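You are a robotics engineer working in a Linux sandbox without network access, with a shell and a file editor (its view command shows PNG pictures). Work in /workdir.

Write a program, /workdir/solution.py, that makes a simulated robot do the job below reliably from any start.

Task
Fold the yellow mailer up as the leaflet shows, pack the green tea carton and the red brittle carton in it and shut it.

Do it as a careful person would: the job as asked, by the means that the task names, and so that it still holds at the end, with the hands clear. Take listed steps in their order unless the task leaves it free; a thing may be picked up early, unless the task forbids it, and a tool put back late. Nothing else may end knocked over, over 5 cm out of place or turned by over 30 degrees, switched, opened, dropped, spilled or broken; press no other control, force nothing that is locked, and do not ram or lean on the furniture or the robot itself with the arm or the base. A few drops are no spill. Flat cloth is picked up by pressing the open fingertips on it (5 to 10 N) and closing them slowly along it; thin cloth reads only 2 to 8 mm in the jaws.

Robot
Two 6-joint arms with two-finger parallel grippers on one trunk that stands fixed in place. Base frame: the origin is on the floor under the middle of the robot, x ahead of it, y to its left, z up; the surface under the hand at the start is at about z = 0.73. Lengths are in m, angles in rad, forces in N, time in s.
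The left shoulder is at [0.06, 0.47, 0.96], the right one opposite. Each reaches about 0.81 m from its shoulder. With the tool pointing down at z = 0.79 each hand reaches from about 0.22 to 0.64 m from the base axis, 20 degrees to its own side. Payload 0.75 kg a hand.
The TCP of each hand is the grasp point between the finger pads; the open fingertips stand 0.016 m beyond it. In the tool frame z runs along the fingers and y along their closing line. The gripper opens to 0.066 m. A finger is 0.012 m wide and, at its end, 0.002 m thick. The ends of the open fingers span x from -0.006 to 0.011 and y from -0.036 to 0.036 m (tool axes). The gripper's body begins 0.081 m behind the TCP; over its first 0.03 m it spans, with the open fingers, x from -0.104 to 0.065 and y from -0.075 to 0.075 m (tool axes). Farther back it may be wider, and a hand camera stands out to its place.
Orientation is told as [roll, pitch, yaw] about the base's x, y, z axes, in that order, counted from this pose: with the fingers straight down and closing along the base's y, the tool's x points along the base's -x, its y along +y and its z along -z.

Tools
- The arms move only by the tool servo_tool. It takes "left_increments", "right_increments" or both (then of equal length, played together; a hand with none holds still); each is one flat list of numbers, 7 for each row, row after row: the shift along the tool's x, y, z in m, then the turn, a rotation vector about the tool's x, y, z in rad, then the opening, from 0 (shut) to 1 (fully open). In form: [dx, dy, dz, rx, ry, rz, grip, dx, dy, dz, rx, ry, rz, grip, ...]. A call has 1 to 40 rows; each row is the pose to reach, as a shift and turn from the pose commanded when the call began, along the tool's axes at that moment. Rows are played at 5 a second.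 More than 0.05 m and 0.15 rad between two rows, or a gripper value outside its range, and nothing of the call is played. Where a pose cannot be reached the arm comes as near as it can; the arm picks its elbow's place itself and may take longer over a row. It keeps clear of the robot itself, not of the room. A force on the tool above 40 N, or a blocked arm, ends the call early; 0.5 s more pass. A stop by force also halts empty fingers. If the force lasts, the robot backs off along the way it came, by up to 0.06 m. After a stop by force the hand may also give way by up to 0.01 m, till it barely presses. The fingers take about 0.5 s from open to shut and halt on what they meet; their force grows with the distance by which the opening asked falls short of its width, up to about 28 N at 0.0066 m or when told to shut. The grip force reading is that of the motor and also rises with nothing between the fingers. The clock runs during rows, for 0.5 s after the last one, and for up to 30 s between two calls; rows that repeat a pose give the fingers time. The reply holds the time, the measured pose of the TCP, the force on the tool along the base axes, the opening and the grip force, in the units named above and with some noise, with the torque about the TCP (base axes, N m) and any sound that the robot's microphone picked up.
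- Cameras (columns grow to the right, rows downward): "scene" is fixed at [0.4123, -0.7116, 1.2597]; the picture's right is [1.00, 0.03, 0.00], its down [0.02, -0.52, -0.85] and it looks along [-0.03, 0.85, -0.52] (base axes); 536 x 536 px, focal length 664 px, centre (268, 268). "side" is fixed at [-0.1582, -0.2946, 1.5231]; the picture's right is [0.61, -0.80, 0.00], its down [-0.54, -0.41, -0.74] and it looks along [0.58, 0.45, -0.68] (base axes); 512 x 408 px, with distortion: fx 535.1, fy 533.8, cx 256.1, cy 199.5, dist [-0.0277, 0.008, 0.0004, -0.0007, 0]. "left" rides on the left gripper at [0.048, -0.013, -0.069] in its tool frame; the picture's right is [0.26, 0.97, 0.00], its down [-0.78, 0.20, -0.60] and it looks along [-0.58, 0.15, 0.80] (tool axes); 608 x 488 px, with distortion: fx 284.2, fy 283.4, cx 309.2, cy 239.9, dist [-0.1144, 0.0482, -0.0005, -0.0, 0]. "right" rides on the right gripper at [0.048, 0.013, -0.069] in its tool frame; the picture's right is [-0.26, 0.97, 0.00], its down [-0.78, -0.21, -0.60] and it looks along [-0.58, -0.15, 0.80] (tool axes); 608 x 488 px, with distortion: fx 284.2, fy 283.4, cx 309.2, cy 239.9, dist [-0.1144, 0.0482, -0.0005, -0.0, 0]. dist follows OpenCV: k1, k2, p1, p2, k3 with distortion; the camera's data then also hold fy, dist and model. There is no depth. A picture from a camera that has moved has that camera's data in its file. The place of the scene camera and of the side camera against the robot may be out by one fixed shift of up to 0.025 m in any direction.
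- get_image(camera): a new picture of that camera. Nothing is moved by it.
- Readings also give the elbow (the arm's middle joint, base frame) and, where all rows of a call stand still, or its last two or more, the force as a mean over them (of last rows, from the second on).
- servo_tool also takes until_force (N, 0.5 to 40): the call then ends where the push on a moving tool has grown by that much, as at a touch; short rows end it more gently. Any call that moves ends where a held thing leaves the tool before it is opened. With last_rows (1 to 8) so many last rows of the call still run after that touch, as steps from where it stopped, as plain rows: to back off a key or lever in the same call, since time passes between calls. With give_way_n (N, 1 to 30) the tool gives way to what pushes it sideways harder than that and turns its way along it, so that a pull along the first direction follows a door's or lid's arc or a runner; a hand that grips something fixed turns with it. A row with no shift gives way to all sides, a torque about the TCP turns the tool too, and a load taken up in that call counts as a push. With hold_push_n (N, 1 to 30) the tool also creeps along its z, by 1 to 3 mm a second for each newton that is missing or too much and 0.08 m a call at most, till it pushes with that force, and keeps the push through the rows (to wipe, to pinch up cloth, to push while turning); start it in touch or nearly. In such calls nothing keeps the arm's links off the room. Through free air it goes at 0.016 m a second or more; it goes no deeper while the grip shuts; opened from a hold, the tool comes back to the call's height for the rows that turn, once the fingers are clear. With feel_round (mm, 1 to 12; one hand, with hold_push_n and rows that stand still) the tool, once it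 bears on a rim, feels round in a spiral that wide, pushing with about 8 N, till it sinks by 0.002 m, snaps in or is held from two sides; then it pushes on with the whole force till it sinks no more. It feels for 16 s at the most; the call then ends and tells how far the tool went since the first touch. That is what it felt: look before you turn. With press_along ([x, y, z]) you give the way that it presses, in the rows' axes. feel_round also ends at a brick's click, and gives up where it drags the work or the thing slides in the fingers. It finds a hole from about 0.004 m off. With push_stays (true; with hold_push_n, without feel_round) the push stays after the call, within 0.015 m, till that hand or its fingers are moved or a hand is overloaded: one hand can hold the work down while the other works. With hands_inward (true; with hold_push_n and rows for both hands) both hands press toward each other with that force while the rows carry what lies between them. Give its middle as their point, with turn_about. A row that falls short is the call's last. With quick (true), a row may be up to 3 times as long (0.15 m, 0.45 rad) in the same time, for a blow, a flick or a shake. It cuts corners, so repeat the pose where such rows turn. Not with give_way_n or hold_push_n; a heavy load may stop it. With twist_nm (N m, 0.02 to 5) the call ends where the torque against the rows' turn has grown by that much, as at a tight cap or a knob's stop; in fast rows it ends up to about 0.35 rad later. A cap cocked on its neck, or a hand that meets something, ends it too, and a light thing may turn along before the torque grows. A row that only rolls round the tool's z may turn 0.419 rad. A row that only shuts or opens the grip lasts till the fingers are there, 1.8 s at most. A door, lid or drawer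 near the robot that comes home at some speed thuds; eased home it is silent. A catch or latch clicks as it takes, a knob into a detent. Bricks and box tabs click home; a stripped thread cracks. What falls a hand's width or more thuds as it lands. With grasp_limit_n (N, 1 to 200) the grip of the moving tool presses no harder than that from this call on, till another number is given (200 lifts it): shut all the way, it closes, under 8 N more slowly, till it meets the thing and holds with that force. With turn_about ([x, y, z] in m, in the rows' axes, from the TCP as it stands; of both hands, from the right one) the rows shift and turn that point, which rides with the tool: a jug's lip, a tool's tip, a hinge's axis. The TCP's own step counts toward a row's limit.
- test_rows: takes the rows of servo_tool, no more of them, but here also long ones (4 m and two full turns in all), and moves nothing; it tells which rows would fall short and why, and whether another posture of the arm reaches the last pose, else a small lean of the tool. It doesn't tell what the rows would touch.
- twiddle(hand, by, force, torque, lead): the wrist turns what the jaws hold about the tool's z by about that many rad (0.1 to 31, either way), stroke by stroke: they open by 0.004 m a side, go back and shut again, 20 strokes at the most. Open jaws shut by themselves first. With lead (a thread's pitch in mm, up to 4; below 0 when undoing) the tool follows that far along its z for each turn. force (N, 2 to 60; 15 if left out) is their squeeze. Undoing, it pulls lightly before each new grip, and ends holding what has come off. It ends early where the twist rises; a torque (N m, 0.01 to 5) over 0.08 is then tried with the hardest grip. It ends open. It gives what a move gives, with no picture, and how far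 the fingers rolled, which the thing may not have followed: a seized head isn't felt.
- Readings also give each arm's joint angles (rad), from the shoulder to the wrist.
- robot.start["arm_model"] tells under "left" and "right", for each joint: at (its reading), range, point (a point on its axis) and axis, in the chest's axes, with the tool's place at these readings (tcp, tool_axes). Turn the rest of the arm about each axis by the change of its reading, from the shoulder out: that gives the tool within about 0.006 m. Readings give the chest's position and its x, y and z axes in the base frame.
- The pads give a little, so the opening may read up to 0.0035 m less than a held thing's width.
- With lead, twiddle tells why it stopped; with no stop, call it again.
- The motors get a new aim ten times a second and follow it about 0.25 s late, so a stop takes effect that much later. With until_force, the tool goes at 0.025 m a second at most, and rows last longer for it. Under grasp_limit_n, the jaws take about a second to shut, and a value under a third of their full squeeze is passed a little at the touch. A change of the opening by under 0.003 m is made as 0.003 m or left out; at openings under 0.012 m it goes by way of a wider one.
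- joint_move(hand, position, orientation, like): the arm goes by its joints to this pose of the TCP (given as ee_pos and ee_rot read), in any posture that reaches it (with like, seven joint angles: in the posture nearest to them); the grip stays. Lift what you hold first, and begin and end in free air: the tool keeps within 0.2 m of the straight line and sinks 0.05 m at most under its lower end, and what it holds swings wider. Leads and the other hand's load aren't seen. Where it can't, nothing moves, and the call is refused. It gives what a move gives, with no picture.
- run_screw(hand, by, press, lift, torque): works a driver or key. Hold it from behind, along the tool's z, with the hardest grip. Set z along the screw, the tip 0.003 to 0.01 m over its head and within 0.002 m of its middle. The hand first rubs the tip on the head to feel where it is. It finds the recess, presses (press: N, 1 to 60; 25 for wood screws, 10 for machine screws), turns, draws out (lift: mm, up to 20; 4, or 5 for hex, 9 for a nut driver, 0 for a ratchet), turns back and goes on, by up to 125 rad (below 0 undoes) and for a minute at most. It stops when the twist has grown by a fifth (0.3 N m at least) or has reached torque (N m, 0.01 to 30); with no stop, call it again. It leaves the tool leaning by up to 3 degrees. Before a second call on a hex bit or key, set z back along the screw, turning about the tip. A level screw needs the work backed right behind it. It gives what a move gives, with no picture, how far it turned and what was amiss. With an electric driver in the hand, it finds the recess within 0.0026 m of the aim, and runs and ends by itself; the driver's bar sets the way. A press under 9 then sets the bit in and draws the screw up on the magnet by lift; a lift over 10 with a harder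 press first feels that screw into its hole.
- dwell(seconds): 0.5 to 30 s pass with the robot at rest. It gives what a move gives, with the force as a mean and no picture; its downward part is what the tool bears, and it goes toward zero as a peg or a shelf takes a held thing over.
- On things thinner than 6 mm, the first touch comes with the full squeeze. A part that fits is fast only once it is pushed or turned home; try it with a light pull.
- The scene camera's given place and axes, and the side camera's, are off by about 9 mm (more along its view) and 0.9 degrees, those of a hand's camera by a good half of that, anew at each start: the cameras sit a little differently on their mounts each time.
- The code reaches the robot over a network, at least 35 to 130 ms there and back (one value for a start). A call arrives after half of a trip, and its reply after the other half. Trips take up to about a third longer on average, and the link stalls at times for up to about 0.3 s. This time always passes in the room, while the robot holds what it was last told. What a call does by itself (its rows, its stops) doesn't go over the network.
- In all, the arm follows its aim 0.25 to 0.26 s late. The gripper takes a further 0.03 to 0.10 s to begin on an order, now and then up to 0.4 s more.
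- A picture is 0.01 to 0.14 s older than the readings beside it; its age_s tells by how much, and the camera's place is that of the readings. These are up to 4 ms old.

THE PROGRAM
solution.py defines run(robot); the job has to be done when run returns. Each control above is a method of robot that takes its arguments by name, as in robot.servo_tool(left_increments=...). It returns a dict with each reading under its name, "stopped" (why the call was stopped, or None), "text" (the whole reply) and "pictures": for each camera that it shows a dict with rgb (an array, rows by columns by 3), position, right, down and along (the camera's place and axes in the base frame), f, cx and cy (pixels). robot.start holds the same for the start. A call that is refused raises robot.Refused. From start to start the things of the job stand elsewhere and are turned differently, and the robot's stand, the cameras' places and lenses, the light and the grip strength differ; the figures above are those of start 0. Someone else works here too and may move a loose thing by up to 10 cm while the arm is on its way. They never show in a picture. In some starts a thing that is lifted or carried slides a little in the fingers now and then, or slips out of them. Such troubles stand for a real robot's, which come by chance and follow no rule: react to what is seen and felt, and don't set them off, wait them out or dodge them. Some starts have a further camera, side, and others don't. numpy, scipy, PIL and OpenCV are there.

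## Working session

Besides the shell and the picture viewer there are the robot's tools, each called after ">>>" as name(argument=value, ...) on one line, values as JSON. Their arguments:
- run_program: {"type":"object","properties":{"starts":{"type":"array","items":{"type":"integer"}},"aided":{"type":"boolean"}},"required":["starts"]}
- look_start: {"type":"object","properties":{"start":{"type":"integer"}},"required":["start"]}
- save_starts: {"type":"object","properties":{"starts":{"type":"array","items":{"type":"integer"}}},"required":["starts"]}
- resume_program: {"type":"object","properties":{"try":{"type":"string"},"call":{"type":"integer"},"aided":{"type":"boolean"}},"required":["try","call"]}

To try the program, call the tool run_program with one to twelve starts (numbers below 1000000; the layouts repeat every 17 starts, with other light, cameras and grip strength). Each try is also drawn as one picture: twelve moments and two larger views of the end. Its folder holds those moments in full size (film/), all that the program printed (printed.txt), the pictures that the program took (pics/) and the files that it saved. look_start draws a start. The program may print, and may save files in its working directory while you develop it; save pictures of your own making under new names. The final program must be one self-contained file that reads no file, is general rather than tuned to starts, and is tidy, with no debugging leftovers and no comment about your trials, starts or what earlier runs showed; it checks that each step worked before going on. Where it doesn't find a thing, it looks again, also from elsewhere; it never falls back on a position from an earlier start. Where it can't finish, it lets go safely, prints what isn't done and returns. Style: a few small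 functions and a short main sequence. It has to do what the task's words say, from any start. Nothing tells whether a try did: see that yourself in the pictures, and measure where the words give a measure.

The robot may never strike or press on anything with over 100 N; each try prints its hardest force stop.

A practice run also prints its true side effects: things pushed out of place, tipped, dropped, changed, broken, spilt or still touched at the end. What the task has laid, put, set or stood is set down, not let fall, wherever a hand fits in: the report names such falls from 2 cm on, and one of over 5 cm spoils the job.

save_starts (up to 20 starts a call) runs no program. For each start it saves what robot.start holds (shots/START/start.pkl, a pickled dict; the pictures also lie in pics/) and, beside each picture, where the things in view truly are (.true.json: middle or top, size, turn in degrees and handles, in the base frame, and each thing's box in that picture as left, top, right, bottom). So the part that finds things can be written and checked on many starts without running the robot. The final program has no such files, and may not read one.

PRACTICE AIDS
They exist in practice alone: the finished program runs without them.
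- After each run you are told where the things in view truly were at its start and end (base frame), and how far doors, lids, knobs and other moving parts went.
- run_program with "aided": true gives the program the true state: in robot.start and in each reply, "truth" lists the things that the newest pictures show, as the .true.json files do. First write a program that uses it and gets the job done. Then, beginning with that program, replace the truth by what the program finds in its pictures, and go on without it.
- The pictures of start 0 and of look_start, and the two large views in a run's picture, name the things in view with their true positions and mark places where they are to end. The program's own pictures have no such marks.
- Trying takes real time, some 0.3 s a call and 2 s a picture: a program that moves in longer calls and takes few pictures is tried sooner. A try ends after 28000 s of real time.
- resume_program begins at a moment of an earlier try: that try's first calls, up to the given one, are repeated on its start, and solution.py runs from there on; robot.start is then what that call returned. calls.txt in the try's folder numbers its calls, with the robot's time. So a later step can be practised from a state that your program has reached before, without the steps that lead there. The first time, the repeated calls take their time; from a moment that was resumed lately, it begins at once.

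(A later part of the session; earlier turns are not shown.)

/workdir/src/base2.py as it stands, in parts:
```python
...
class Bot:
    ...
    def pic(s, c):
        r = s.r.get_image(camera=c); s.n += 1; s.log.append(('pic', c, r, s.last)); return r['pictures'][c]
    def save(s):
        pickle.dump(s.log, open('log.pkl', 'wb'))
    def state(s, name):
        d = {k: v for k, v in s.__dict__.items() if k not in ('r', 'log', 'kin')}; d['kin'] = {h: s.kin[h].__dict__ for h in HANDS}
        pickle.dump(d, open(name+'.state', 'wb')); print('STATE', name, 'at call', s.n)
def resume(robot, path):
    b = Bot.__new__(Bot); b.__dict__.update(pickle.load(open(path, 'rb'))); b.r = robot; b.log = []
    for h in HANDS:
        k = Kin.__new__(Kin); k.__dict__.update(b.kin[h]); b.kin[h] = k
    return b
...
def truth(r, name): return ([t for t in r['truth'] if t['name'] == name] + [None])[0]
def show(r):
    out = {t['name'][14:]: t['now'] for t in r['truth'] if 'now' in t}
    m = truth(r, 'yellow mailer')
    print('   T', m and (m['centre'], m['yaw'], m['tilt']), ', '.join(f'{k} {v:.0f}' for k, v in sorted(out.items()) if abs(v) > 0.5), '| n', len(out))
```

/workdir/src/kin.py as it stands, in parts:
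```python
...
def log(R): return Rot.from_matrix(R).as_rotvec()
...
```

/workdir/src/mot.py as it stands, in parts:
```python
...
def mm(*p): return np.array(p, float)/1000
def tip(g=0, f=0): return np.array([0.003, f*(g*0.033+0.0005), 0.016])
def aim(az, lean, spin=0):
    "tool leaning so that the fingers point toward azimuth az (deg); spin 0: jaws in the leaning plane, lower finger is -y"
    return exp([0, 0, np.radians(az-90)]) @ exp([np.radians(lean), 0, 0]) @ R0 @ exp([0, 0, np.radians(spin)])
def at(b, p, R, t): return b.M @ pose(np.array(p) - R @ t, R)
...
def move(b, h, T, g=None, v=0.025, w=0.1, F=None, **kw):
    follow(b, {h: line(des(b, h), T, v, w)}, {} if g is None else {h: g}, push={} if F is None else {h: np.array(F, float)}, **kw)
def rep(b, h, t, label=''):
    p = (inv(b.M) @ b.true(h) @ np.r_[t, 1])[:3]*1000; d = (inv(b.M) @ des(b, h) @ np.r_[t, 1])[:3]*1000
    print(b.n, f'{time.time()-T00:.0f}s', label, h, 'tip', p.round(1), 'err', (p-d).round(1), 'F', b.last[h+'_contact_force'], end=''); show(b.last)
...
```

View /workdir/start0/pics/000_scene.png

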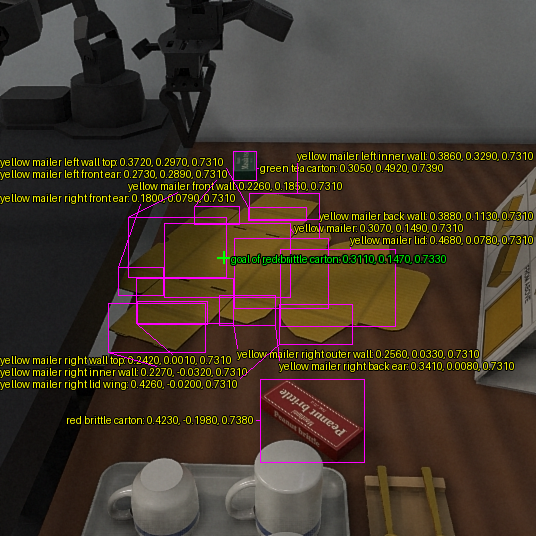

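```bash
cd /workdir && cat src/e3.py src/e4.py src/e5.py src/e6.py; cat geo.py mont.py; ls v; cat runs/009_start9/printed.txt | tail -40
```

```text
def run(robot):
    b = Bot(robot); t0 = time.time()
    rng = np.random.default_rng(1)
    m = [t for t in robot.start['truth'] if t['name'] == 'yellow mailer'][0]
    c = np.array(m['centre'])
    b.go('right', pose([0.3, -0.3, 1.0], rpy(0,0,0)))
    for h in HANDS:
        n = 0
        while n < 24:
            sg = 1 if h == 'left' else -1
            R = rpy(-sg*rng.uniform(-0.1, 0.9), rng.uniform(-0.5, 0.5), rng.uniform(-1.4, 1.4))
            tgt = c + [rng.uniform(-0.02, 0.15), rng.uniform(-0.08, 0.08), 0]
            T = pose(tgt - R[:, 2]*rng.uniform(0.06, 0.22), R)
            if T[2, 3] < 0.79 or not b.ok(h, T): continue
            if (T @ [0, 0, -0.2, 1])[0] < 0.27 or (T @ [-0.1, 0, -0.15, 1])[2] < 0.84: continue
            mid = b.cmd[h] @ pose((inv(b.cmd[h]) @ T)[:3, 3]/2, exp(log((inv(b.cmd[h]) @ T)[:3, :3])/2))
            if not b.ok(h, mid): continue
            b.go(h, T, g=1.0 if n % 3 else (0.0 if n % 2 else 0.5), hold=2); b.pic(h); n += 1
            if n % 6 == 0: b.pic('scene')
        b.go(h, pose([0.33, 0.45*sg, 1.0], rpy(0,0,0)))
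    b.pic('scene'); b.pic('side')
    b.save(); print(time.time()-t0)
def run(robot):
    import os; print(os.getcwd(), os.path.exists('/workdir/geo.py'))
    b = Bot(robot)
    m = truth(robot.start, 'yellow mailer')
    b.play({'left': b.jpath('left', pose([0.35, 0.35, 1.0], rpy(0,0,0))), 'right': b.jpath('right', pose([0.35, -0.1, 1.0], rpy(0,0,0)))})
    calibrate(b, planar(*m['centre'][:2], np.radians(m['yaw']+90)))
    b.state('cal')
    b.pic('scene')
    q0 = {h: b.qcmd(h) for h in HANDS}
    sg = np.array([1, -1, 1, 1, 1, 1.])
    for a in [5,10,15,20,25,30,35,40,50,60,55,50,45,40,35,30,25,20,10,0,10,20,30,40,30,20,10,0,60,0]:
        b.play({h: [b.kin[h].fk(q0[h] + sg*a/1000)] for h in HANDS})
        print(a, *[((b.q(h)-b.qcmd(h))*sg*1000).round(0) for h in HANDS], b.last['left_contact_force'])
    for n in (1, 2, 4, 10):
        for a0, a in ((0, 80), (80, 0)):
            b.play({h: [b.kin[h].fk(q0[h] + sg*(a0+(a-a0)*(i+1)/max(n,2))/1000) for i in range(max(n,2))] + [b.kin[h].fk(q0[h] + sg*a/1000)]*(5 if n == 1 else 0) for h in HANDS})
            print(n, a, *[((b.q(h)-b.qcmd(h))*sg*1000).round(0) for h in HANDS], b.last['left_contact_force'])
    b.play({'left': b.jpath('left', pose([0.35, 0.45, 1.0], rpy(0,0,0)))})
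    c = robot.start['pictures']['scene']; p = np.array(c['position']) + 0.45*np.array(c['along']) + [0.05, 0, 0]
    az = np.arctan2(p[1]-c['position'][1], p[0]-c['position'][0]) - np.pi/2
    for a, g in ((-1.57, 1), (-1.57, 0), (-0.78, 0), (0, 0), (0.78, 0), (1.57, 0), (1.57, 1)):
        P = b.jpath('right', pose(p + [0, 0, -0.06], rpy(0, 0, a+az)))
        b.play({'right': P + P[-1:]*3}, {'right': g}); b.pic('scene')
    b.save()
def run(robot):
    b = resume(robot, '/workdir/runs/006_start9/cal.state')
    RL = aim(-90, 20, 90); t0 = tip(); RR = aim(90, 45); t1 = tip(1, -1)
    follow(b, {'left': line(des(b,'left'), at(b, mm(0, 60, 25), RL, t0), .025, .1), 'right': line(des(b,'right'), at(b, mm(0, -240, 25), RR, t1), .025, .1)}, {'left': 1, 'right': 1})
    move(b, 'left', at(b, mm(0, 60, 3), RL, t0), v=0.008); rep(b, 'left', t0)
    p0 = b.true('left')
    move(b, 'left', at(b, mm(0, 60, 3), RL, t0), F=(0, 0, -14)); rep(b, 'left', t0)
    d = (b.true('left') - p0)[:2, 3]; print(d, b.q('left')); b.M[:2, 3] += d
    move(b, 'right', at(b, mm(0, -238, 0), RR, t1), v=0.008, F=(0, 0, -3)); rep(b, 'right', t1)
    b.state('down')
    for y in (-228, -223):
        move(b, 'right', at(b, mm(0, y, 0), RR, t1), v=0.003, F=(0, 0, -3)); rep(b, 'right', t1)
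    b.pic('right')
    for a in (5, 10, 20, 40, 60):
        r = 129; a = np.radians(a)
        move(b, 'right', at(b, mm(0, -93-r*np.cos(a), r*np.sin(a)), RR, t1), v=0.008); rep(b, 'right', t1)
    b.pic('right'); show(b.log[-1][2])
    move(b, 'right', at(b, mm(0, -240, 100), RR, t1), v=0.02); rep(b, 'right', t1)
    b.pic('right'); show(b.log[-1][2])
    b.save()
def run(robot):
    b = resume(robot, '/workdir/runs/008_start9/down.state'); t1 = tip(1, -1)
    def ang(): return truth(b.last, 'yellow mailer right outer wall')['now'] + truth(b.last, 'yellow mailer right inner wall')['now']
    for lean, over in ((20, 3), (5, 3), (20, 7), (-10, 3)):
        RR = aim(90, lean)
        move(b, 'right', at(b, mm(0, -238, 15), RR, t1))
        move(b, 'right', at(b, mm(0, -234, 0), RR, t1), v=0.008, F=(0, 0, -2)); rep(b, 'right', t1, lean)
        move(b, 'right', at(b, mm(0, -229+over, 0), RR, t1), v=0.003, F=(0, 0, -2)); rep(b, 'right', t1)
        for z in (1.5, 4, 10):
            move(b, 'right', at(b, mm(0, -229+over, z), RR, t1), v=0.001); rep(b, 'right', t1)
        if ang() > 1: break
    b.pic('right'); b.state('up')
    if ang() > 1:
        for a in (10, 20, 40, 60):
            r = 135-over; a = np.radians(a)
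            move(b, 'right', at(b, mm(0, -93-r*np.cos(a), r*np.sin(a)), RR, t1), v=0.008); rep(b, 'right', t1)
        b.pic('right'); show(b.log[-1][2])
        move(b, 'right', at(b, mm(0, -240, 100), RR, t1), v=0.02); rep(b, 'right', t1)
        b.pic('right'); show(b.log[-1][2])
    b.save()
import numpy as np, cv2, pickle, json, glob
np.set_printoptions(precision=4, suppress=True, linewidth=200)
def K(c): return np.array([[c['f'],0,c['cx']],[0,c.get('fy',c['f']),c['cy']],[0,0,1.]])
def Rc(c): return np.array([c['right'],c['down'],c['along']])
def ray(c,uv):
    u=cv2.undistortPoints(np.array(uv,float).reshape(-1,1,2),K(c),np.array(c.get('dist',np.zeros(5)),float)).reshape(-1,2)
    return np.c_[u,np.ones(len(u))]@Rc(c)
def onz(c,uv,z):
    d=ray(c,uv); p=np.array(c['position']); return p+d*((z-p[2])/d[:,2])[:,None]
def proj(c,P):
    X=(np.array(P,float).reshape(-1,3)-c['position'])@Rc(c).T
    return cv2.projectPoints(X,np.zeros(3),np.zeros(3),K(c),np.array(c.get('dist',np.zeros(5)),float))[0].reshape(-1,2)
def start(i): return pickle.load(open(f'/workdir/shots/{i}/start.pkl','rb'))
def truth(i):
    th={}
    for f in glob.glob(f'/workdir/shots/{i}/pics/*.true.json'):
        for t in json.load(open(f))['things']: th[t['name']]=t
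    return th
def mframe(m):
    a=np.radians(m['yaw']+90); T=np.eye(4); T[:2,:2]=[[np.cos(a),-np.sin(a)],[np.sin(a),np.cos(a)]]; T[:3,3]=[*m['centre'][:2],0.73]; return T
def ortho(c,M,s=3,z=0.0028,x=(-140,310),y=(-250,250)):
    X,Y=np.meshgrid(np.arange(x[0]*s,x[1]*s)/s/1000,np.arange(y[1]*s,y[0]*s,-1)/s/1000)
    P=np.c_[X.ravel(),Y.ravel(),np.full(X.size,z),np.ones(X.size)]@M.T
    C=(P[:,:3]-c['position'])@Rc(c).T
    u=C[:,:2]/np.maximum(C[:,2:],1e-3); r2=np.minimum((u**2).sum(1),4); d=np.array(c.get('dist',np.zeros(5)))
    f=1+d[0]*r2+d[1]*r2**2
    xx=u[:,0]*f+2*d[2]*u[:,0]*u[:,1]+d[3]*(r2+2*u[:,0]**2); yy=u[:,1]*f+d[2]*(r2+2*u[:,1]**2)+2*d[3]*u[:,0]*u[:,1]
    return cv2.remap(c['rgb'],(xx*c['f']+c['cx']).reshape(X.shape).astype('f'),(yy*c.get('fy',c['f'])+c['cy']).reshape(X.shape).astype('f'),cv2.INTER_CUBIC)
def grid(im,s=3,x=(-140,310),y=(-250,250),step=20):
    im=im.copy()
    for a in range((x[0]//step+1)*step,x[1],step):
        for b in range((y[0]//step+1)*step,y[1],step):
            cv2.circle(im,(int((a-x[0])*s),int((y[1]-b)*s)),1,(255,255,255),-1)
        cv2.putText(im,str(a),(int((a-x[0])*s)-12,12),0,0.4,(255,255,255))
    for b in range((y[0]//step+1)*step,y[1],step): cv2.putText(im,str(b),(0,int((y[1]-b)*s)+4),0,0.4,(255,255,255))
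    return im
import sys, cv2, numpy as np
def mont(ims, cols, scale=1.0, labels=None):
    h=max(i.shape[0] for i in ims); w=max(i.shape[1] for i in ims)
    rows=(len(ims)+cols-1)//cols
    M=np.zeros((rows*h,cols*w,3),np.uint8)
    for k,i in enumerate(ims):
        i=i.copy()
        if labels: cv2.putText(i,str(labels[k]),(5,25),0,0.7,(0,255,255),2)
        M[k//cols*h:k//cols*h+i.shape[0],k%cols*w:k%cols*w+i.shape[1]]=i
    if scale!=1: M=cv2.resize(M,None,fx=scale,fy=scale,interpolation=cv2.INTER_AREA if scale<1 else cv2.INTER_CUBIC)
    return M
if __name__=='__main__':
    out,cols,scale=sys.argv[1],int(sys.argv[2]),float(sys.argv[3])
    fs=sys.argv[4:]
    cv2.imwrite(out,mont([cv2.imread(f) for f in fs],cols,scale,['/'.join(f.split('/')[-3:])[-28:] for f in fs]))
a.png
b.png
c.png
ortho.png
22 41s 20 right tip [  -3.5 -232.6   -0.1] err [-3.5  1.4 -0.1] F [-5.9, -5.3, 3.8]   T ([0.337, 0.108, 0.731], -79.0, 0)  | n 12
23 47s  right tip [  -3.5 -229.1   -0.3] err [-3.5 -3.1 -0.3] F [-7.8, -10.9, 6.5]   T ([0.337, 0.108, 0.731], -79.0, 0)  | n 12
24 54s  right tip [  -3.1 -229.2    0.7] err [-3.1 -3.2 -0.8] F [-2.8, -6.2, -0.4]   T ([0.337, 0.108, 0.731], -79.0, 0)  | n 12
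25 62s  right tip [  -2.6 -229.2    0.7] err [-2.6 -3.2 -3.3] F [1.7, -1.7, -5.0]   T ([0.337, 0.108, 0.731], -79.0, 0)  | n 12
26 70s  right tip [  -2.2 -228.9    6.4] err [-2.2 -2.9 -3.6] F [2.9, -0.5, -5.4]   T ([0.337, 0.108, 0.731], -79.0, 0) right inner wall 1, right outer wall 2, right wall top 1 | n 12
STATE up at call 27
28 76s  right tip [  -1.8 -227.6   20.2] err [-1.8 -4.6 -2.8] F [-0.5, -2.3, -6.0]   T ([0.337, 0.108, 0.731], -79.0, 0) right inner wall 3, right outer wall 5, right wall top 4 | n 12
29 83s  right tip [  -2.5 -216.3   44.8] err [-2.5  0.8 -0.3] F [0.4, -0.8, -4.7]   T ([0.337, 0.108, 0.731], -79.0, 0)  | n 12
30 92s  right tip [  -2.4 -194.3   84.2] err [-2.4 -0.1 -0.6] F [0.3, -0.4, -4.6]   T ([0.337, 0.108, 0.731], -79.0, 0)  | n 12
31 100s  right tip [  -2.3 -160.   115.6] err [-2.3 -1.   1.3] F [-7.0, -8.6, 0.2]   T ([0.337, 0.108, 0.731], -79.0, 0)  | n 12
   T ([0.337, 0.108, 0.731], -79.0, 0)  | n 12
33 110s  right tip [  -0.6 -240.3  101. ] err [-0.6 -0.3  1. ] F [8.1, 8.2, -1.4]   T ([0.337, 0.108, 0.731], -79.0, 0)  | n 12
   T ([0.337, 0.108, 0.731], -79.0, 0)  | n 12
```

View /workdir/start0/pics/000_side.png

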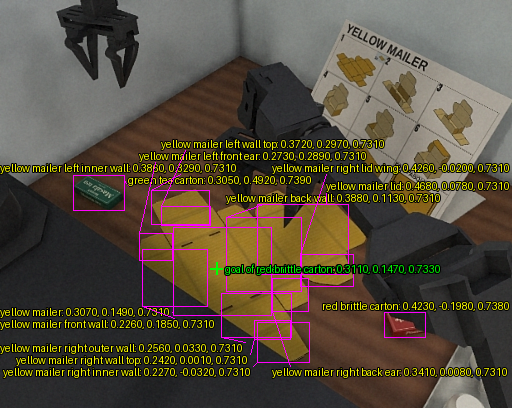

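```bash
cd /workdir && cat > src/e7.py <<'EOF'
def run(robot):
    b = resume(robot, '/workdir/runs/009_start9/up.state'); t1 = tip(1, -1)
    def ang(): return [truth(b.last, 'yellow mailer right '+n)['now'] for n in ('outer wall', 'wall top', 'inner wall')]
    for a in (10, 15, 20, 26, 32, 40, 50, 60, 75, 90):
        RR = aim(90, max(20 - a*0.8, -10))
        r = 64.5; a = np.radians(a)
        move(b, 'right', at(b, mm(0, -161.5-r*np.cos(a), r*np.sin(a)), RR, t1), v=0.003); rep(b, 'right', t1, round(np.degrees(a))); print(ang())
        if sum(ang()) < 0.4*np.degrees(a): break
    b.pic('right')
    move(b, 'right', at(b, mm(0, -240, 70), aim(90, 20), t1), v=0.02); rep(b, 'right', t1); print(ang())
    b.pic('right')
    b.save()
EOF
./mk src/e7.py
```

```text
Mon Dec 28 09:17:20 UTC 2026
```

>>> resume_program(try="009_start9", call=27, aided=true)

```text
start 9: the program ran to its end; ended at 37 s after 4 calls; force stops 0; side effects: gift box is still touched; picture: runs/010_start9/film.png
truly, at the start (base frame, m): yellow mailer middle [0.336, 0.109, 0.731], turned -79.0 degrees; green tea carton middle [0.443, 0.508, 0.739], turned 117.0 degrees; yellow mailer inside top [0.34, 0.11, 0.733], turned -79.0 degrees; red brittle carton middle [0.402, -0.184, 0.738], turned 43.0 degrees; yellow mailer right front ear middle [0.272, -0.02, 0.731], turned to -0.0 degrees (shut 90.0, open 0.0); yellow mailer right outer wall middle [0.361, -0.014, 0.731], turned to -0.0 degrees (shut 90.0, open 0.0); yellow mailer front wall middle [0.249, 0.093, 0.731], turned to 0.0 degrees (shut 90.0, open 0.0); yellow mailer right wall top middle [0.367, -0.049, 0.731], turned to 0.0 degrees (shut 90.0, open 0.0); yellow mailer right inner wall middle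 [0.374, -0.084, 0.731], turned to 0.0 degrees (shut 90.0, open 0.0); yellow mailer right back ear middle [0.444, 0.013, 0.731], turned to 0.0 degrees (shut 90.0, open 0.0); yellow mailer back wall middle [0.424, 0.127, 0.731], turned to -0.0 degrees (shut 90.0, open 0.0); yellow mailer left front ear middle [0.228, 0.206, 0.731], turned to -0.0 degrees (shut 90.0, open 0.0); yellow mailer left inner wall middle [0.299, 0.303, 0.731], turned to 0.0 degrees (shut 90.0, open 0.0); yellow mailer left outer wall middle [0.312, 0.233, 0.731], turned to -0.0 degrees (shut 90.0, open 0.0); yellow mailer left wall top middle [0.305, 0.268, 0.731], turned to 0.0 degrees (shut 90.0, open 0.0); yellow mailer right lid wing middle [0.53, 0.039, 0.731], turned to 0.0 degrees (shut 90.0, open 0.0)
truly, at the end (base frame, m): yellow mailer middle [0.337, 0.108, 0.731], turned -79.0 degrees; green tea carton middle [0.443, 0.508, 0.739], turned 117.0 degrees; yellow mailer inside top [0.341, 0.109, 0.733], turned -79.0 degrees; red brittle carton middle [0.403, -0.184, 0.738], turned 42.0 degrees; yellow mailer left outer wall middle [0.313, 0.232, 0.731], turned to 0.0 degrees (shut 90.0, open 0.0); yellow mailer left wall top middle [0.306, 0.267, 0.732], turned to -0.0 degrees (shut 90.0, open 0.0); yellow mailer right inner wall middle [0.375, -0.085, 0.733], turned to 1.2 degrees (shut 90.0, open 0.0); yellow mailer left back ear middle [0.401, 0.238, 0.732], turned to 0.0 degrees (shut 90.0, open 0.0); yellow mailer left front ear middle [0.229, 0.204, 0.732], turned to 0.0 degrees (shut 90.0, open 0.0); yellow mailer right wall top middle [0.369, -0.051, 0.732], turned to 1.1 degrees (shut 90.0, open 0.0); yellow mailer back wall middle [0.425, 0.125, 0.732], turned to 0.0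 degrees (shut 90.0, open 0.0); yellow mailer front wall middle [0.25, 0.091, 0.732], turned to 0.0 degrees (shut 90.0, open 0.0); yellow mailer right outer wall middle [0.362, -0.016, 0.732], turned to 0.2 degrees (shut 90.0, open 0.0); yellow mailer left inner wall middle [0.299, 0.301, 0.732], turned to -0.0 degrees (shut 90.0, open 0.0); yellow mailer right front ear middle [0.274, -0.022, 0.732], turned to 0.0 degrees (shut 90.0, open 0.0); yellow mailer right back ear middle [0.445, 0.012, 0.732], turned to 0.0 degrees (shut 90.0, open 0.0)
truly, parts that move: yellow mailer right front ear turns from 90 (shut) to 0 (open) degrees: -0 at the start, -0 to -0 on the way, 0 at the end; yellow mailer right outer wall turns from 90 (shut) to 0 (open) degrees: -0 at the start, -0 to 1.9 on the way, 0.2 at the end; yellow mailer front wall turns from 90 (shut) to 0 (open) degrees: 0 at the start, 0 to 0 on the way, 0 at the end; yellow mailer right wall top turns from 90 (shut) to 0 (open) degrees: 0 at the start, 0 to 1.2 on the way, 1.1 at the end; yellow mailer right inner wall turns from 90 (shut) to 0 (open) degrees: 0 at the start, 0 to 1.2 on the way, 1.2 at the end; yellow mailer right back ear turns from 90 (shut) to 0 (open) degrees: 0 at the start, 0 to 0 on the way, 0 at the end; yellow mailer back wall turns from 90 (shut) to 0 (open) degrees: -0 at the start, -0 to -0 on the way, 0 at the end; yellow mailer left front ear turns from 90 (shut) to 0 (open) degrees: -0 at the start, -0 to -0 on the way, 0 at the end
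28 66s 10 right tip [  -2.1 -222.3   13.5] err [-2.1  2.7  2.3] F [-6.1, -7.3, 2.1]   T ([0.337, 0.108, 0.731], -79.0, 0) right inner wall 1, right wall top 1 | n 12
[0.2, 1.1, 1.2]
30 73s  right tip [  -1.5 -238.4   69.6] err [-1.5  1.6 -0.4] F [6.0, 7.0, -3.6]   T ([0.337, 0.108, 0.731], -79.0, 0) right inner wall 1, right wall top 1 | n 12
[0.2, 1.1, 1.2]
```

```bash
cd /workdir && ls runs/010_start9/ runs/010_start9/pics runs/010_start9/film; cat runs/010_start9/calls.txt | tail -8; python3 mont.py v/a.png 3 1 runs/009_start9/pics/*right.png runs/010_start9/pics/*right.png
```

```text
runs/010_start9/:
calls.txt
film
film.png
log.pkl
pics
printed.txt
solution.py

runs/010_start9/film:
00_19s.png
01_19s.png
02_24s.png
03_24s.png
04_24s.png
05_30s.png
06_30s.png
07_35s.png
08_35s.png
09_35s.png
10_37s.png
11_37s.png

runs/010_start9/pics:
035_right.json
035_right.png
038_right.json
038_right.png
040_right.json
040_right.png
24 31.3 s servo_tool
25 32.4 s servo_tool
26 34.2 s servo_tool
27 34.2 s get_image
28 35.2 s servo_tool
29 35.2 s get_image
30 36.6 s servo_tool
31 36.6 s get_image
```

View /workdir/v/a.png

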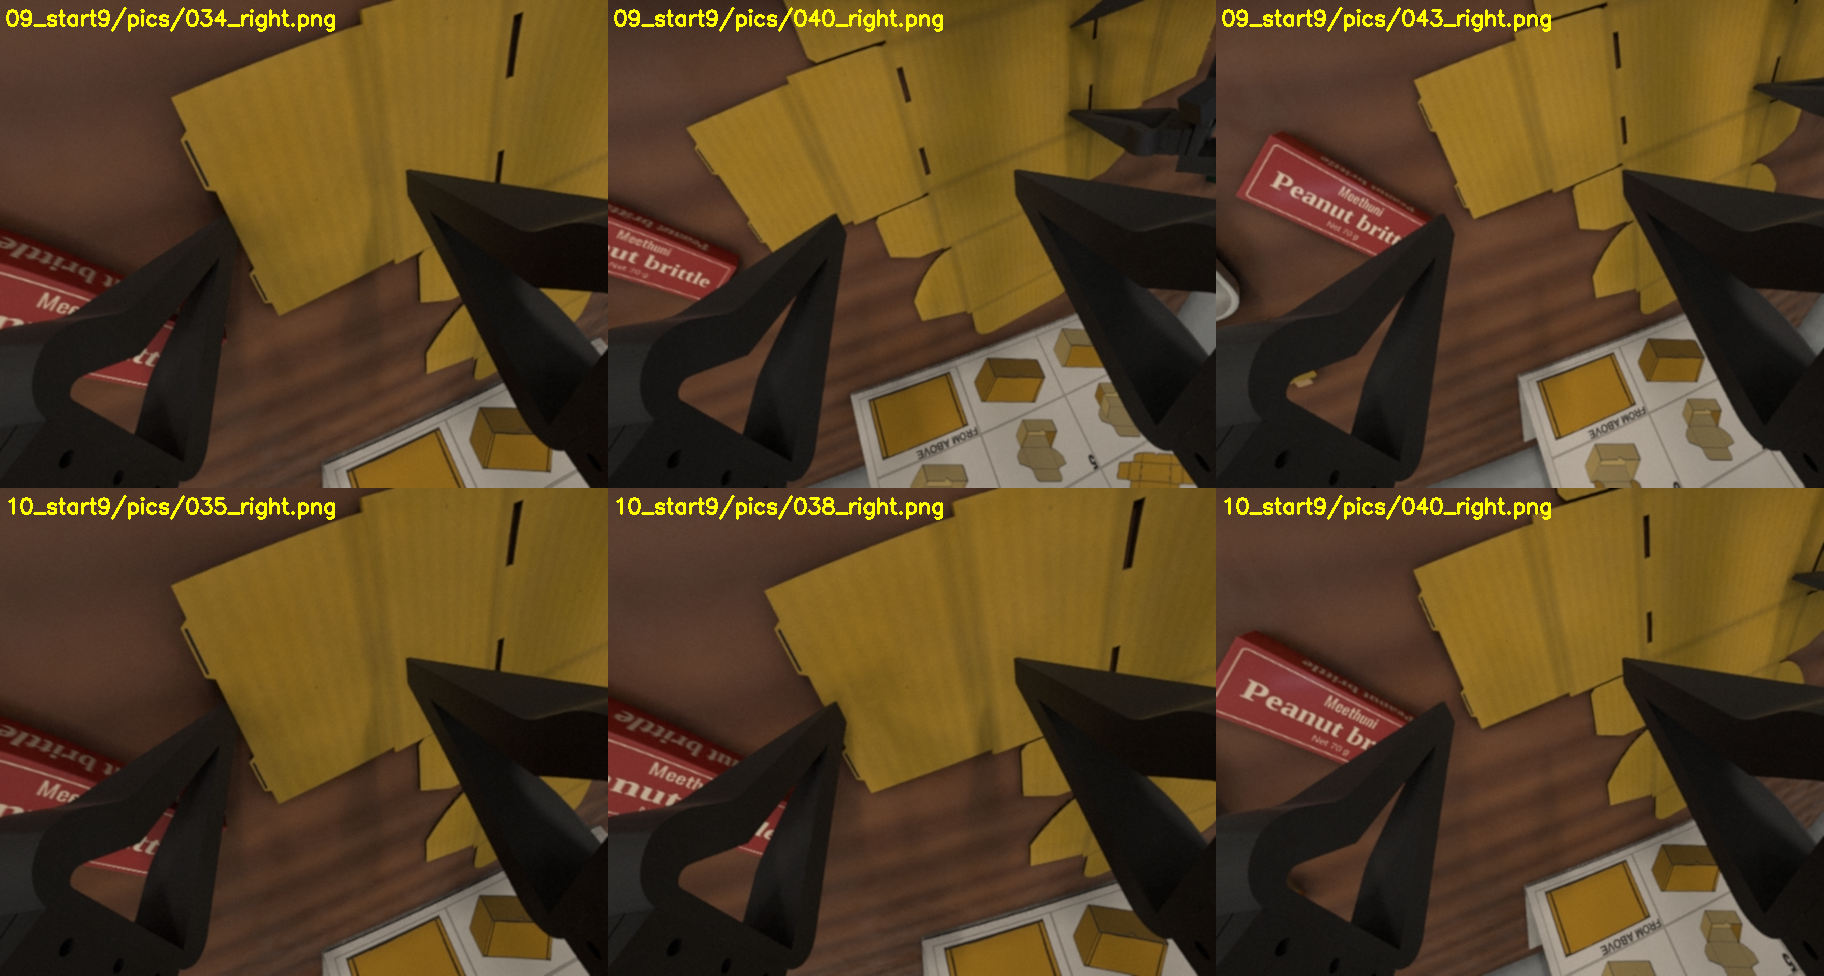

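```bash
cd /workdir && cat >> src/mot.py <<'EOF'
def ang(b, *names):
    out = []
    for n in names:
        t = truth(b.last, 'yellow mailer '+n); out.append(t['now'] if t else np.nan)
    return np.array(out)
def wid(b, h): return b.last[h+'_width']/0.066
EOF
cat > src/e8.py <<'EOF'
def run(robot):
    b = resume(robot, '/workdir/runs/008_start9/down.state'); g0 = 0.8; t1 = tip(g0, -1)
    RR = aim(90, 15); names = ('right back ear', 'back wall')
    move(b, 'right', at(b, mm(0, -236, 20), aim(90, 35), tip(1, -1)))
    move(b, 'right', at(b, mm(85, -147, 20), RR, t1), g=g0)
    move(b, 'right', at(b, mm(85, -145, 0), RR, t1), v=0.008, F=(0, 0, -2)); rep(b, 'right', t1)
    b.pic('right'); show(b.log[-1][2]); b.state('ear')
    move(b, 'right', at(b, mm(85, -145, 0), RR, t1), g=0, F=(0, 0, -2), grasp_limit_n=2, hold=2); rep(b, 'right', tip(wid(b, 'right'), -1)); print(b.last['right_width'], b.last['right_finger_force'])
    for a in (5, 10, 15, 22, 30, 40, 50, 60, 75, 90):
        RR = aim(90, max(15 - a*0.5, -10))
        r = 54.5; a = np.radians(a)
        move(b, 'right', at(b, mm(85, -90-r*np.cos(a), r*np.sin(a)), RR, t1), v=0.003); rep(b, 'right', tip(wid(b, 'right'), -1), round(np.degrees(a))); print(ang(b, *names), b.last['right_width'], b.last['right_finger_force'])
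        if a > 0.2 and sum(ang(b, *names)) < 0.3*np.degrees(a): break
    b.pic('right')
    move(b, 'right', at(b, mm(85, -160, 70), aim(90, 20), t1), g=g0, v=0.02); rep(b, 'right', t1); print(ang(b, *names))
    b.pic('right')
    b.save()
EOF
./mk src/e8.py
```

```text
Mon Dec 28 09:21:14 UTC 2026
```

>>> resume_program(try="008_start9", call=20, aided=true)

```text
start 9: the program crashed; ended at 40 s after 7 calls; force stops 0; side effects: gift box is still touched; picture: runs/011_start9/film.png
truly, at the start (base frame, m): yellow mailer middle [0.336, 0.109, 0.731], turned -79.0 degrees; green tea carton middle [0.443, 0.508, 0.739], turned 117.0 degrees; yellow mailer inside top [0.34, 0.11, 0.733], turned -79.0 degrees; red brittle carton middle [0.402, -0.184, 0.738], turned 43.0 degrees; yellow mailer right front ear middle [0.272, -0.02, 0.731], turned to -0.0 degrees (shut 90.0, open 0.0); yellow mailer right outer wall middle [0.361, -0.014, 0.731], turned to -0.0 degrees (shut 90.0, open 0.0); yellow mailer front wall middle [0.249, 0.093, 0.731], turned to 0.0 degrees (shut 90.0, open 0.0); yellow mailer right wall top middle [0.367, -0.049, 0.731], turned to 0.0 degrees (shut 90.0, open 0.0); yellow mailer right inner wall middle [0.374, -0.084, 0.731], turned to 0.0 degrees (shut 90.0, open 0.0); yellow mailer right back ear middle [0.444, 0.013, 0.731], turned to 0.0 degrees (shut 90.0, open 0.0); yellow mailer back wall middle [0.424, 0.127, 0.731], turned to -0.0 degrees (shut 90.0, open 0.0); yellow mailer left front ear middle [0.228, 0.206, 0.731], turned to -0.0 degrees (shut 90.0, open 0.0); yellow mailer left inner wall middle [0.299, 0.303, 0.731], turned to 0.0 degrees (shut 90.0, open 0.0); yellow mailer left outer wall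 middle [0.312, 0.233, 0.731], turned to -0.0 degrees (shut 90.0, open 0.0); yellow mailer left wall top middle [0.305, 0.268, 0.731], turned to 0.0 degrees (shut 90.0, open 0.0); yellow mailer right lid wing middle [0.53, 0.039, 0.731], turned to 0.0 degrees (shut 90.0, open 0.0)
truly, at the end (base frame, m): yellow mailer middle [0.337, 0.108, 0.731], turned -79.0 degrees; green tea carton middle [0.443, 0.508, 0.739], turned 117.0 degrees; yellow mailer inside top [0.341, 0.109, 0.733], turned -79.0 degrees; red brittle carton middle [0.403, -0.184, 0.738], turned 42.0 degrees; yellow mailer right back ear middle [0.446, 0.012, 0.732], turned to 0.7 degrees (shut 90.0, open 0.0); yellow mailer left outer wall middle [0.313, 0.232, 0.732], turned to 0.0 degrees (shut 90.0, open 0.0); yellow mailer right outer wall middle [0.362, -0.016, 0.732], turned to 0.0 degrees (shut 90.0, open 0.0); yellow mailer left wall top middle [0.306, 0.267, 0.732], turned to -0.0 degrees (shut 90.0, open 0.0); yellow mailer right lid wing middle [0.531, 0.038, 0.732], turned to 0.0 degrees (shut 90.0, open 0.0); yellow mailer left back ear middle [0.401, 0.238, 0.732], turned to 0.0 degrees (shut 90.0, open 0.0); yellow mailer left front ear middle [0.229, 0.204, 0.732], turned to 0.0 degrees (shut 90.0, open 0.0); yellow mailer right wall top middle [0.369, -0.051, 0.732], turned to 0.0 degrees (shut 90.0, open 0.0); yellow mailer back wall middle [0.425, 0.125, 0.732], turned to -0.0 degrees (shut 90.0, open 0.0); yellow mailer front wall middle [0.25, 0.091, 0.732], turned to 0.0 degrees (shut 90.0, open 0.0); yellow mailer right inner wall middle [0.376, -0.085, 0.732], turned to -0.0 degrees (shut 90.0, open 0.0); yellow mailer left inner wall middle [0.299, 0.301, 0.732], turned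 to -0.0 degrees (shut 90.0, open 0.0)
truly, parts that move: yellow mailer right front ear turns from 90 (shut) to 0 (open) degrees: -0 at the start, -0 to -0 on the way, 0 at the end; yellow mailer right outer wall turns from 90 (shut) to 0 (open) degrees: -0 at the start, -0 to -0 on the way, 0 at the end; yellow mailer front wall turns from 90 (shut) to 0 (open) degrees: 0 at the start, 0 to 0 on the way, 0 at the end; yellow mailer right wall top turns from 90 (shut) to 0 (open) degrees: 0 at the start, 0 to 0 on the way, 0 at the end; yellow mailer right inner wall turns from 90 (shut) to 0 (open) degrees: 0 at the start, 0 to 0 on the way, -0 at the end; yellow mailer right back ear turns from 90 (shut) to 0 (open) degrees: 0 at the start, 0 to 0.7 on the way, 0.7 at the end; yellow mailer back wall turns from 90 (shut) to 0 (open) degrees: -0 at the start, -0 to -0 on the way, -0 at the end; yellow mailer left front ear turns from 90 (shut) to 0 (open) degrees: -0 at the start, -0 to -0 on the way, 0 at the end
23 67s  right tip [  81.7 -143.8   -0.5] err [-3.3  1.2 -0.5] F [-12.1, -13.7, 5.3]   T ([0.337, 0.108, 0.731], -79.0, 0)  | n 12
   T ([0.337, 0.108, 0.731], -79.0, 0)  | n 12
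STATE ear at call 24
25 115s  right tip [  83.1 -143.4   -0.6] err [-1.9  0.5 -0.9] F [-2.0, -3.0, 5.1]   T ([0.337, 0.108, 0.731], -79.0, 0)  | n 12
0.0505 1.8
26 131s 5 right tip [  84.3 -128.9    9.1] err [-0.7  1.9  1.3] F [-3.2, -2.7, 1.3]   T ([0.337, 0.108, 0.731], -79.0, 0) right back ear 1 | n 12
[ 0.7 -0. ] 0.0251 0.1
27 138s 10 right tip [  84.2 -120.4   14.9] err [-0.8  2.3  1.8] F [-12.2, -14.4, 2.0]   T ([0.337, 0.108, 0.731], -79.0, 0) right back ear 1 | n 12
[ 0.7 -0. ] 0.0103 0.1
Traceback (most recent call last):
  File "solution.py", line 229, in run
    move(b, 'right', at(b, mm(85, -90-r*np.cos(a), r*np.sin(a)), RR, t1), v=0.003); rep(b, 'right', tip(wid(b, 'right'), -1), round(np.degrees(a))); print(ang(b, *names), b.last['right_width'], b.last['right_finger_force'])
    ~~~~^^^^^^^^^^^^^^^^^^^^^^^^^^^^^^^^^^^^^^^^^^^^^^^^^^^^^^^^^^^^^^^^^^^^^^^^^^
  File "solution.py", line 207, in move
    follow(b, {h: line(des(b, h), T, v, w)}, {} if g is None else {h: g}, push={} if F is None else {h: np.array(F, float)}, **kw)
    ~~~~~~^^^^^^^^^^^^^^^^^^^^^^^^^^^^^^^^^^^^^^^^^^^^^^^^^^^^^^^^^^^^^^^^^^^^^^^^^^^^^^^^^^^^^^^^^^^^^^^^^^^^^^^^^^^^^^^^^^^^^^^^
  File "solution.py", line 198, in follow
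    q1, e = k.ik(T, q); assert e < 1e-4, (h, 'unreachable', q1, e)
                               ^^^^^^^^
AssertionError: ('right', 'unreachable', array([0.8532, 1.2217, 0.4388, 0.1057, 1.3732, 0.6437]), np.float64(0.021708459562721816))
```

```bash
cd /workdir && cat > src/e9.py <<'EOF'
def run(robot):
    b = resume(robot, '/workdir/runs/011_start9/ear.state'); g0 = 0.8; t1 = tip(g0, -1)
    names = ('right back ear', 'back wall')
    def go(y, z, F, RR, lab='', **kw):
        move(b, 'right', at(b, mm(85, y, z), RR, t1), F=F, **kw); rep(b, 'right', t1, lab); print('      ', ang(b, *names))
    for lean, down in ((10, 15), (10, 8), (20, 8)):
        RR = aim(90, lean)
        go(-147, 0, (0, 0, -3), RR, lean)
        go(-146, 0, (0, 0, -down), RR)
        go(-142, 0, (0, 10, -down), RR, v=0.002)
        go(-142, 3, (0, 6, 0), RR, v=0.002)
        go(-141, 8, (0, 6, 0), RR, v=0.003)
        if ang(b, *names).sum() > 3: break
        move(b, 'right', at(b, mm(85, -150, 8), RR, t1))
    b.pic('right'); b.state('ear2')
    b.save()
EOF
./mk src/e9.py
```

```text
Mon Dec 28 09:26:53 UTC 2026
```

>>> resume_program(try="011_start9", call=24, aided=true)

```text
start 9: the program ran to its end; ended at 35 s after 6 calls; force stops 0; side effects: gift box is still touched; gift box right back ear is still touched; picture: runs/012_start9/film.png
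truly, at the start (base frame, m): yellow mailer middle [0.336, 0.109, 0.731], turned -79.0 degrees; green tea carton middle [0.443, 0.508, 0.739], turned 117.0 degrees; yellow mailer inside top [0.34, 0.11, 0.733], turned -79.0 degrees; red brittle carton middle [0.402, -0.184, 0.738], turned 43.0 degrees; yellow mailer right front ear middle [0.272, -0.02, 0.731], turned to -0.0 degrees (shut 90.0, open 0.0); yellow mailer right outer wall middle [0.361, -0.014, 0.731], turned to -0.0 degrees (shut 90.0, open 0.0); yellow mailer front wall middle [0.249, 0.093, 0.731], turned to 0.0 degrees (shut 90.0, open 0.0); yellow mailer right wall top middle [0.367, -0.049, 0.731], turned to 0.0 degrees (shut 90.0, open 0.0); yellow mailer right inner wall middle [0.374, -0.084, 0.731], turned to 0.0 degrees (shut 90.0, open 0.0); yellow mailer right back ear middle [0.444, 0.013, 0.731], turned to 0.0 degrees (shut 90.0, open 0.0); yellow mailer back wall middle [0.424, 0.127, 0.731], turned to -0.0 degrees (shut 90.0, open 0.0); yellow mailer left front ear middle [0.228, 0.206, 0.731], turned to -0.0 degrees (shut 90.0, open 0.0); yellow mailer left inner wall middle [0.299, 0.303, 0.731], turned to 0.0 degrees (shut 90.0, open 0.0); yellow mailer left outer wall middle [0.312, 0.233, 0.731], turned to -0.0 degrees (shut 90.0, open 0.0); yellow mailer left wall top middle [0.305, 0.268, 0.731], turned to 0.0 degrees (shut 90.0, open 0.0); yellow mailer right lid wing middle [0.53, 0.039, 0.731], turned to 0.0 degrees (shut 90.0, open 0.0)
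truly, at the end (base frame, m): yellow mailer middle [0.338, 0.109, 0.731], turned -78.0 degrees; green tea carton middle [0.443, 0.508, 0.739], turned 117.0 degrees; yellow mailer inside top [0.342, 0.109, 0.733], turned -78.0 degrees; red brittle carton middle [0.403, -0.184, 0.738], turned 42.0 degrees; yellow mailer right back ear middle [0.447, 0.014, 0.735], turned to 8.5 degrees (shut 90.0, open 0.0); yellow mailer left outer wall middle [0.312, 0.232, 0.731], turned to 0.0 degrees (shut 90.0, open 0.0); yellow mailer right outer wall middle [0.364, -0.015, 0.732], turned to 0.0 degrees (shut 90.0, open 0.0); yellow mailer left wall top middle [0.305, 0.267, 0.732], turned to -0.0 degrees (shut 90.0, open 0.0); yellow mailer right lid wing middle [0.533, 0.041, 0.732], turned to 0.0 degrees (shut 90.0, open 0.0); yellow mailer left back ear middle [0.4, 0.239, 0.732], turned to 0.0 degrees (shut 90.0, open 0.0); yellow mailer right wall top middle [0.371, -0.05, 0.732], turned to 0.0 degrees (shut 90.0, open 0.0); yellow mailer left front ear middle [0.229, 0.203, 0.732], turned to 0.0 degrees (shut 90.0, open 0.0); yellow mailer back wall middle [0.425, 0.127, 0.732], turned to 0.0 degrees (shut 90.0, open 0.0); yellow mailer front wall middle [0.251, 0.091, 0.732], turned to 0.0 degrees (shut 90.0, open 0.0); yellow mailer right inner wall middle [0.378, -0.084, 0.732], turned to 0.0 degrees (shut 90.0, open 0.0); yellow mailer left inner wall middle [0.298, 0.302, 0.732], turned to -0.0 degrees (shut 90.0, open 0.0)
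truly, parts that move: yellow mailer right front ear turns from 90 (shut) to 0 (open) degrees: -0 at the start, -0 to -0 on the way, 0 at the end; yellow mailer right outer wall turns from 90 (shut) to 0 (open) degrees: -0 at the start, -0 to -0 on the way, 0 at the end; yellow mailer front wall turns from 90 (shut) to 0 (open) degrees: 0 at the start, 0 to 0 on the way, 0 at the end; yellow mailer right wall top turns from 90 (shut) to 0 (open) degrees: 0 at the start, 0 to 0 on the way, 0 at the end; yellow mailer right inner wall turns from 90 (shut) to 0 (open) degrees: 0 at the start, 0 to 0 on the way, 0 at the end; yellow mailer right back ear turns from 90 (shut) to 0 (open) degrees: 0 at the start, 0 to 8.5 on the way, 8.5 at the end; yellow mailer back wall turns from 90 (shut) to 0 (open) degrees: -0 at the start, -0 to -0 on the way, 0 at the end; yellow mailer left front ear turns from 90 (shut) to 0 (open) degrees: -0 at the start, -0 to -0 on the way, 0 at the end
25 77s 10 right tip [  82.2 -144.3   -0.7] err [-2.8  2.7 -0.7] F [-7.4, -8.6, 4.0]   T ([0.337, 0.108, 0.731], -79.0, 0)  | n 12
       [0. 0.]
26 83s  right tip [  82.2 -144.4   -0.9] err [-2.8  1.6 -0.9] F [6.6, 6.6, 15.7]   T ([0.337, 0.108, 0.731], -79.0, 0)  | n 12
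       [0. 0.]
27 93s  right tip [  82.2 -143.3   -0.7] err [-2.8 -1.3 -0.7] F [2.9, -7.8, 16.8]   T ([0.337, 0.108, 0.731], -79.0, 0)  | n 12
       [-0.  0.]
28 100s  right tip [  84.8 -141.5    5.1] err [-0.2  0.5  2.1] F [4.3, -3.2, -0.7]   T ([0.338, 0.108, 0.731], -78.0, 0) right back ear 6 | n 12
       [6.2 0. ]
29 108s  right tip [  85.3 -141.1    7.2] err [ 0.3 -0.1 -0.8] F [7.6, 0.3, -2.7]   T ([0.338, 0.109, 0.731], -78.0, 0) right back ear 8 | n 12
       [8.5 0. ]
STATE ear2 at call 30
```

```bash
cd /workdir && cat > src/e10.py <<'EOF'
def run(robot):
    b = resume(robot, '/workdir/runs/012_start9/ear2.state'); g0 = 0.8; t1 = tip(g0, -1)
    names = ('right back ear', 'back wall')
    def go(a, r, F, lean, lab='', **kw):
        a = np.radians(a)
        move(b, 'right', at(b, mm(85, -90-r*np.cos(a), r*np.sin(a)), aim(90, lean), t1), F=F, **kw); rep(b, 'right', t1, lab); print('      ', ang(b, *names))
    go(15, 52, (0, 5, 0), 15, v=0.003)
    go(22, 52, (0, 4, 0), 20, v=0.003)
    go(32, 52, (0, 4, 0), 20, v=0.003)
    go(45, 52, (0, 3, -2), 20, v=0.003)
    b.pic('right')
    go(45, 62, None, 20, v=0.003)
    b.pic('right'); b.state('ear3')
    b.save()
EOF
./mk src/e10.py
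```

```text
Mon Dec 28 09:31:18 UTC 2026
```

>>> resume_program(try="012_start9", call=30, aided=true)

```text
start 9: the program ran to its end; ended at 42 s after 7 calls; force stops 0; side effects: gift box is still touched; picture: runs/013_start9/film.png
truly, at the start (base frame, m): yellow mailer middle [0.336, 0.109, 0.731], turned -79.0 degrees; green tea carton middle [0.443, 0.508, 0.739], turned 117.0 degrees; yellow mailer inside top [0.34, 0.11, 0.733], turned -79.0 degrees; red brittle carton middle [0.402, -0.184, 0.738], turned 43.0 degrees; yellow mailer right front ear middle [0.272, -0.02, 0.731], turned to -0.0 degrees (shut 90.0, open 0.0); yellow mailer right outer wall middle [0.361, -0.014, 0.731], turned to -0.0 degrees (shut 90.0, open 0.0); yellow mailer front wall middle [0.249, 0.093, 0.731], turned to 0.0 degrees (shut 90.0, open 0.0); yellow mailer right wall top middle [0.367, -0.049, 0.731], turned to 0.0 degrees (shut 90.0, open 0.0); yellow mailer right inner wall middle [0.374, -0.084, 0.731], turned to 0.0 degrees (shut 90.0, open 0.0); yellow mailer right back ear middle [0.444, 0.013, 0.731], turned to 0.0 degrees (shut 90.0, open 0.0); yellow mailer back wall middle [0.424, 0.127, 0.731], turned to -0.0 degrees (shut 90.0, open 0.0); yellow mailer left front ear middle [0.228, 0.206, 0.731], turned to -0.0 degrees (shut 90.0, open 0.0); yellow mailer left inner wall middle [0.299, 0.303, 0.731], turned to 0.0 degrees (shut 90.0, open 0.0); yellow mailer left outer wall middle [0.312, 0.233, 0.731], turned to -0.0 degrees (shut 90.0, open 0.0); yellow mailer left wall top middle [0.305, 0.268, 0.731], turned to 0.0 degrees (shut 90.0, open 0.0); yellow mailer right lid wing middle [0.53, 0.039, 0.731], turned to 0.0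 degrees (shut 90.0, open 0.0)
truly, at the end (base frame, m): yellow mailer middle [0.338, 0.109, 0.731], turned -78.0 degrees; green tea carton middle [0.443, 0.508, 0.739], turned 117.0 degrees; yellow mailer inside top [0.342, 0.109, 0.733], turned -78.0 degrees; red brittle carton middle [0.403, -0.184, 0.738], turned 42.0 degrees; yellow mailer left outer wall middle [0.312, 0.232, 0.731], turned to 0.0 degrees (shut 90.0, open 0.0); yellow mailer right back ear middle [0.447, 0.014, 0.733], turned to 2.8 degrees (shut 90.0, open 0.0); yellow mailer left wall top middle [0.305, 0.267, 0.732], turned to -0.0 degrees (shut 90.0, open 0.0); yellow mailer left back ear middle [0.4, 0.239, 0.732], turned to 0.0 degrees (shut 90.0, open 0.0); yellow mailer left front ear middle [0.229, 0.203, 0.732], turned to 0.0 degrees (shut 90.0, open 0.0); yellow mailer right outer wall middle [0.364, -0.015, 0.731], turned to -0.0 degrees (shut 90.0, open 0.0); yellow mailer right lid wing middle [0.533, 0.041, 0.732], turned to 0.0 degrees (shut 90.0, open 0.0); yellow mailer back wall middle [0.425, 0.127, 0.731], turned to -0.0 degrees (shut 90.0, open 0.0); yellow mailer front wall middle [0.251, 0.09, 0.732], turned to 0.0 degrees (shut 90.0, open 0.0); yellow mailer right wall top middle [0.371, -0.05, 0.731], turned to 0.0 degrees (shut 90.0, open 0.0); yellow mailer left inner wall middle [0.298, 0.302, 0.732], turned to -0.0 degrees (shut 90.0, open 0.0); yellow mailer right inner wall middle [0.378, -0.084, 0.732], turned to -0.0 degrees (shut 90.0, open 0.0)
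truly, parts that move: yellow mailer right front ear turns from 90 (shut) to 0 (open) degrees: -0 at the start, -0 to -0 on the way, -0 at the end; yellow mailer right outer wall turns from 90 (shut) to 0 (open) degrees: -0 at the start, -0 to -0 on the way, -0 at the end; yellow mailer front wall turns from 90 (shut) to 0 (open) degrees: 0 at the start, 0 to 0 on the way, 0 at the end; yellow mailer right wall top turns from 90 (shut) to 0 (open) degrees: 0 at the start, 0 to 0 on the way, 0 at the end; yellow mailer right inner wall turns from 90 (shut) to 0 (open) degrees: 0 at the start, 0 to 0 on the way, -0 at the end; yellow mailer right back ear turns from 90 (shut) to 0 (open) degrees: 0 at the start, 0 to 17.5 on the way, 2.8 at the end; yellow mailer back wall turns from 90 (shut) to 0 (open) degrees: -0 at the start, -0 to -0 on the way, -0 at the end; yellow mailer left front ear turns from 90 (shut) to 0 (open) degrees: -0 at the start, -0 to -0 on the way, 0 at the end
31 45s  right tip [  85.6 -141.     9.2] err [ 0.6 -0.8 -4.2] F [16.5, 11.9, -4.9]   T ([0.338, 0.109, 0.731], -78.0, 0) right back ear 11 | n 12
       [10.9 -0. ]
32 58s  right tip [  85.6 -139.6   15.2] err [ 0.6 -1.4 -4.3] F [15.5, 10.4, -4.6]   T ([0.338, 0.109, 0.731], -78.0, 0) right back ear 18 | n 12
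       [17.5 -0. ]
33 70s  right tip [  74.6 -120.4   26.1] err [-10.4  13.7  -1.5] F [-1.5, -0.5, -4.1]   T ([0.338, 0.109, 0.731], -78.0, 0) right back ear 3 | n 12
       [ 2.8 -0. ]
34 80s  right tip [  78.2 -118.4   35.3] err [-6.8  8.4 -1.5] F [-11.7, -13.3, 1.3]   T ([0.338, 0.109, 0.731], -78.0, 0) right back ear 3 | n 12
       [ 2.8 -0. ]
36 90s  right tip [  83.5 -132.9   39.6] err [-1.5  0.9 -4.2] F [13.5, 14.0, -3.8]   T ([0.338, 0.109, 0.731], -78.0, 0) right back ear 3 | n 12
       [ 2.8 -0. ]
STATE ear3 at call 37
```

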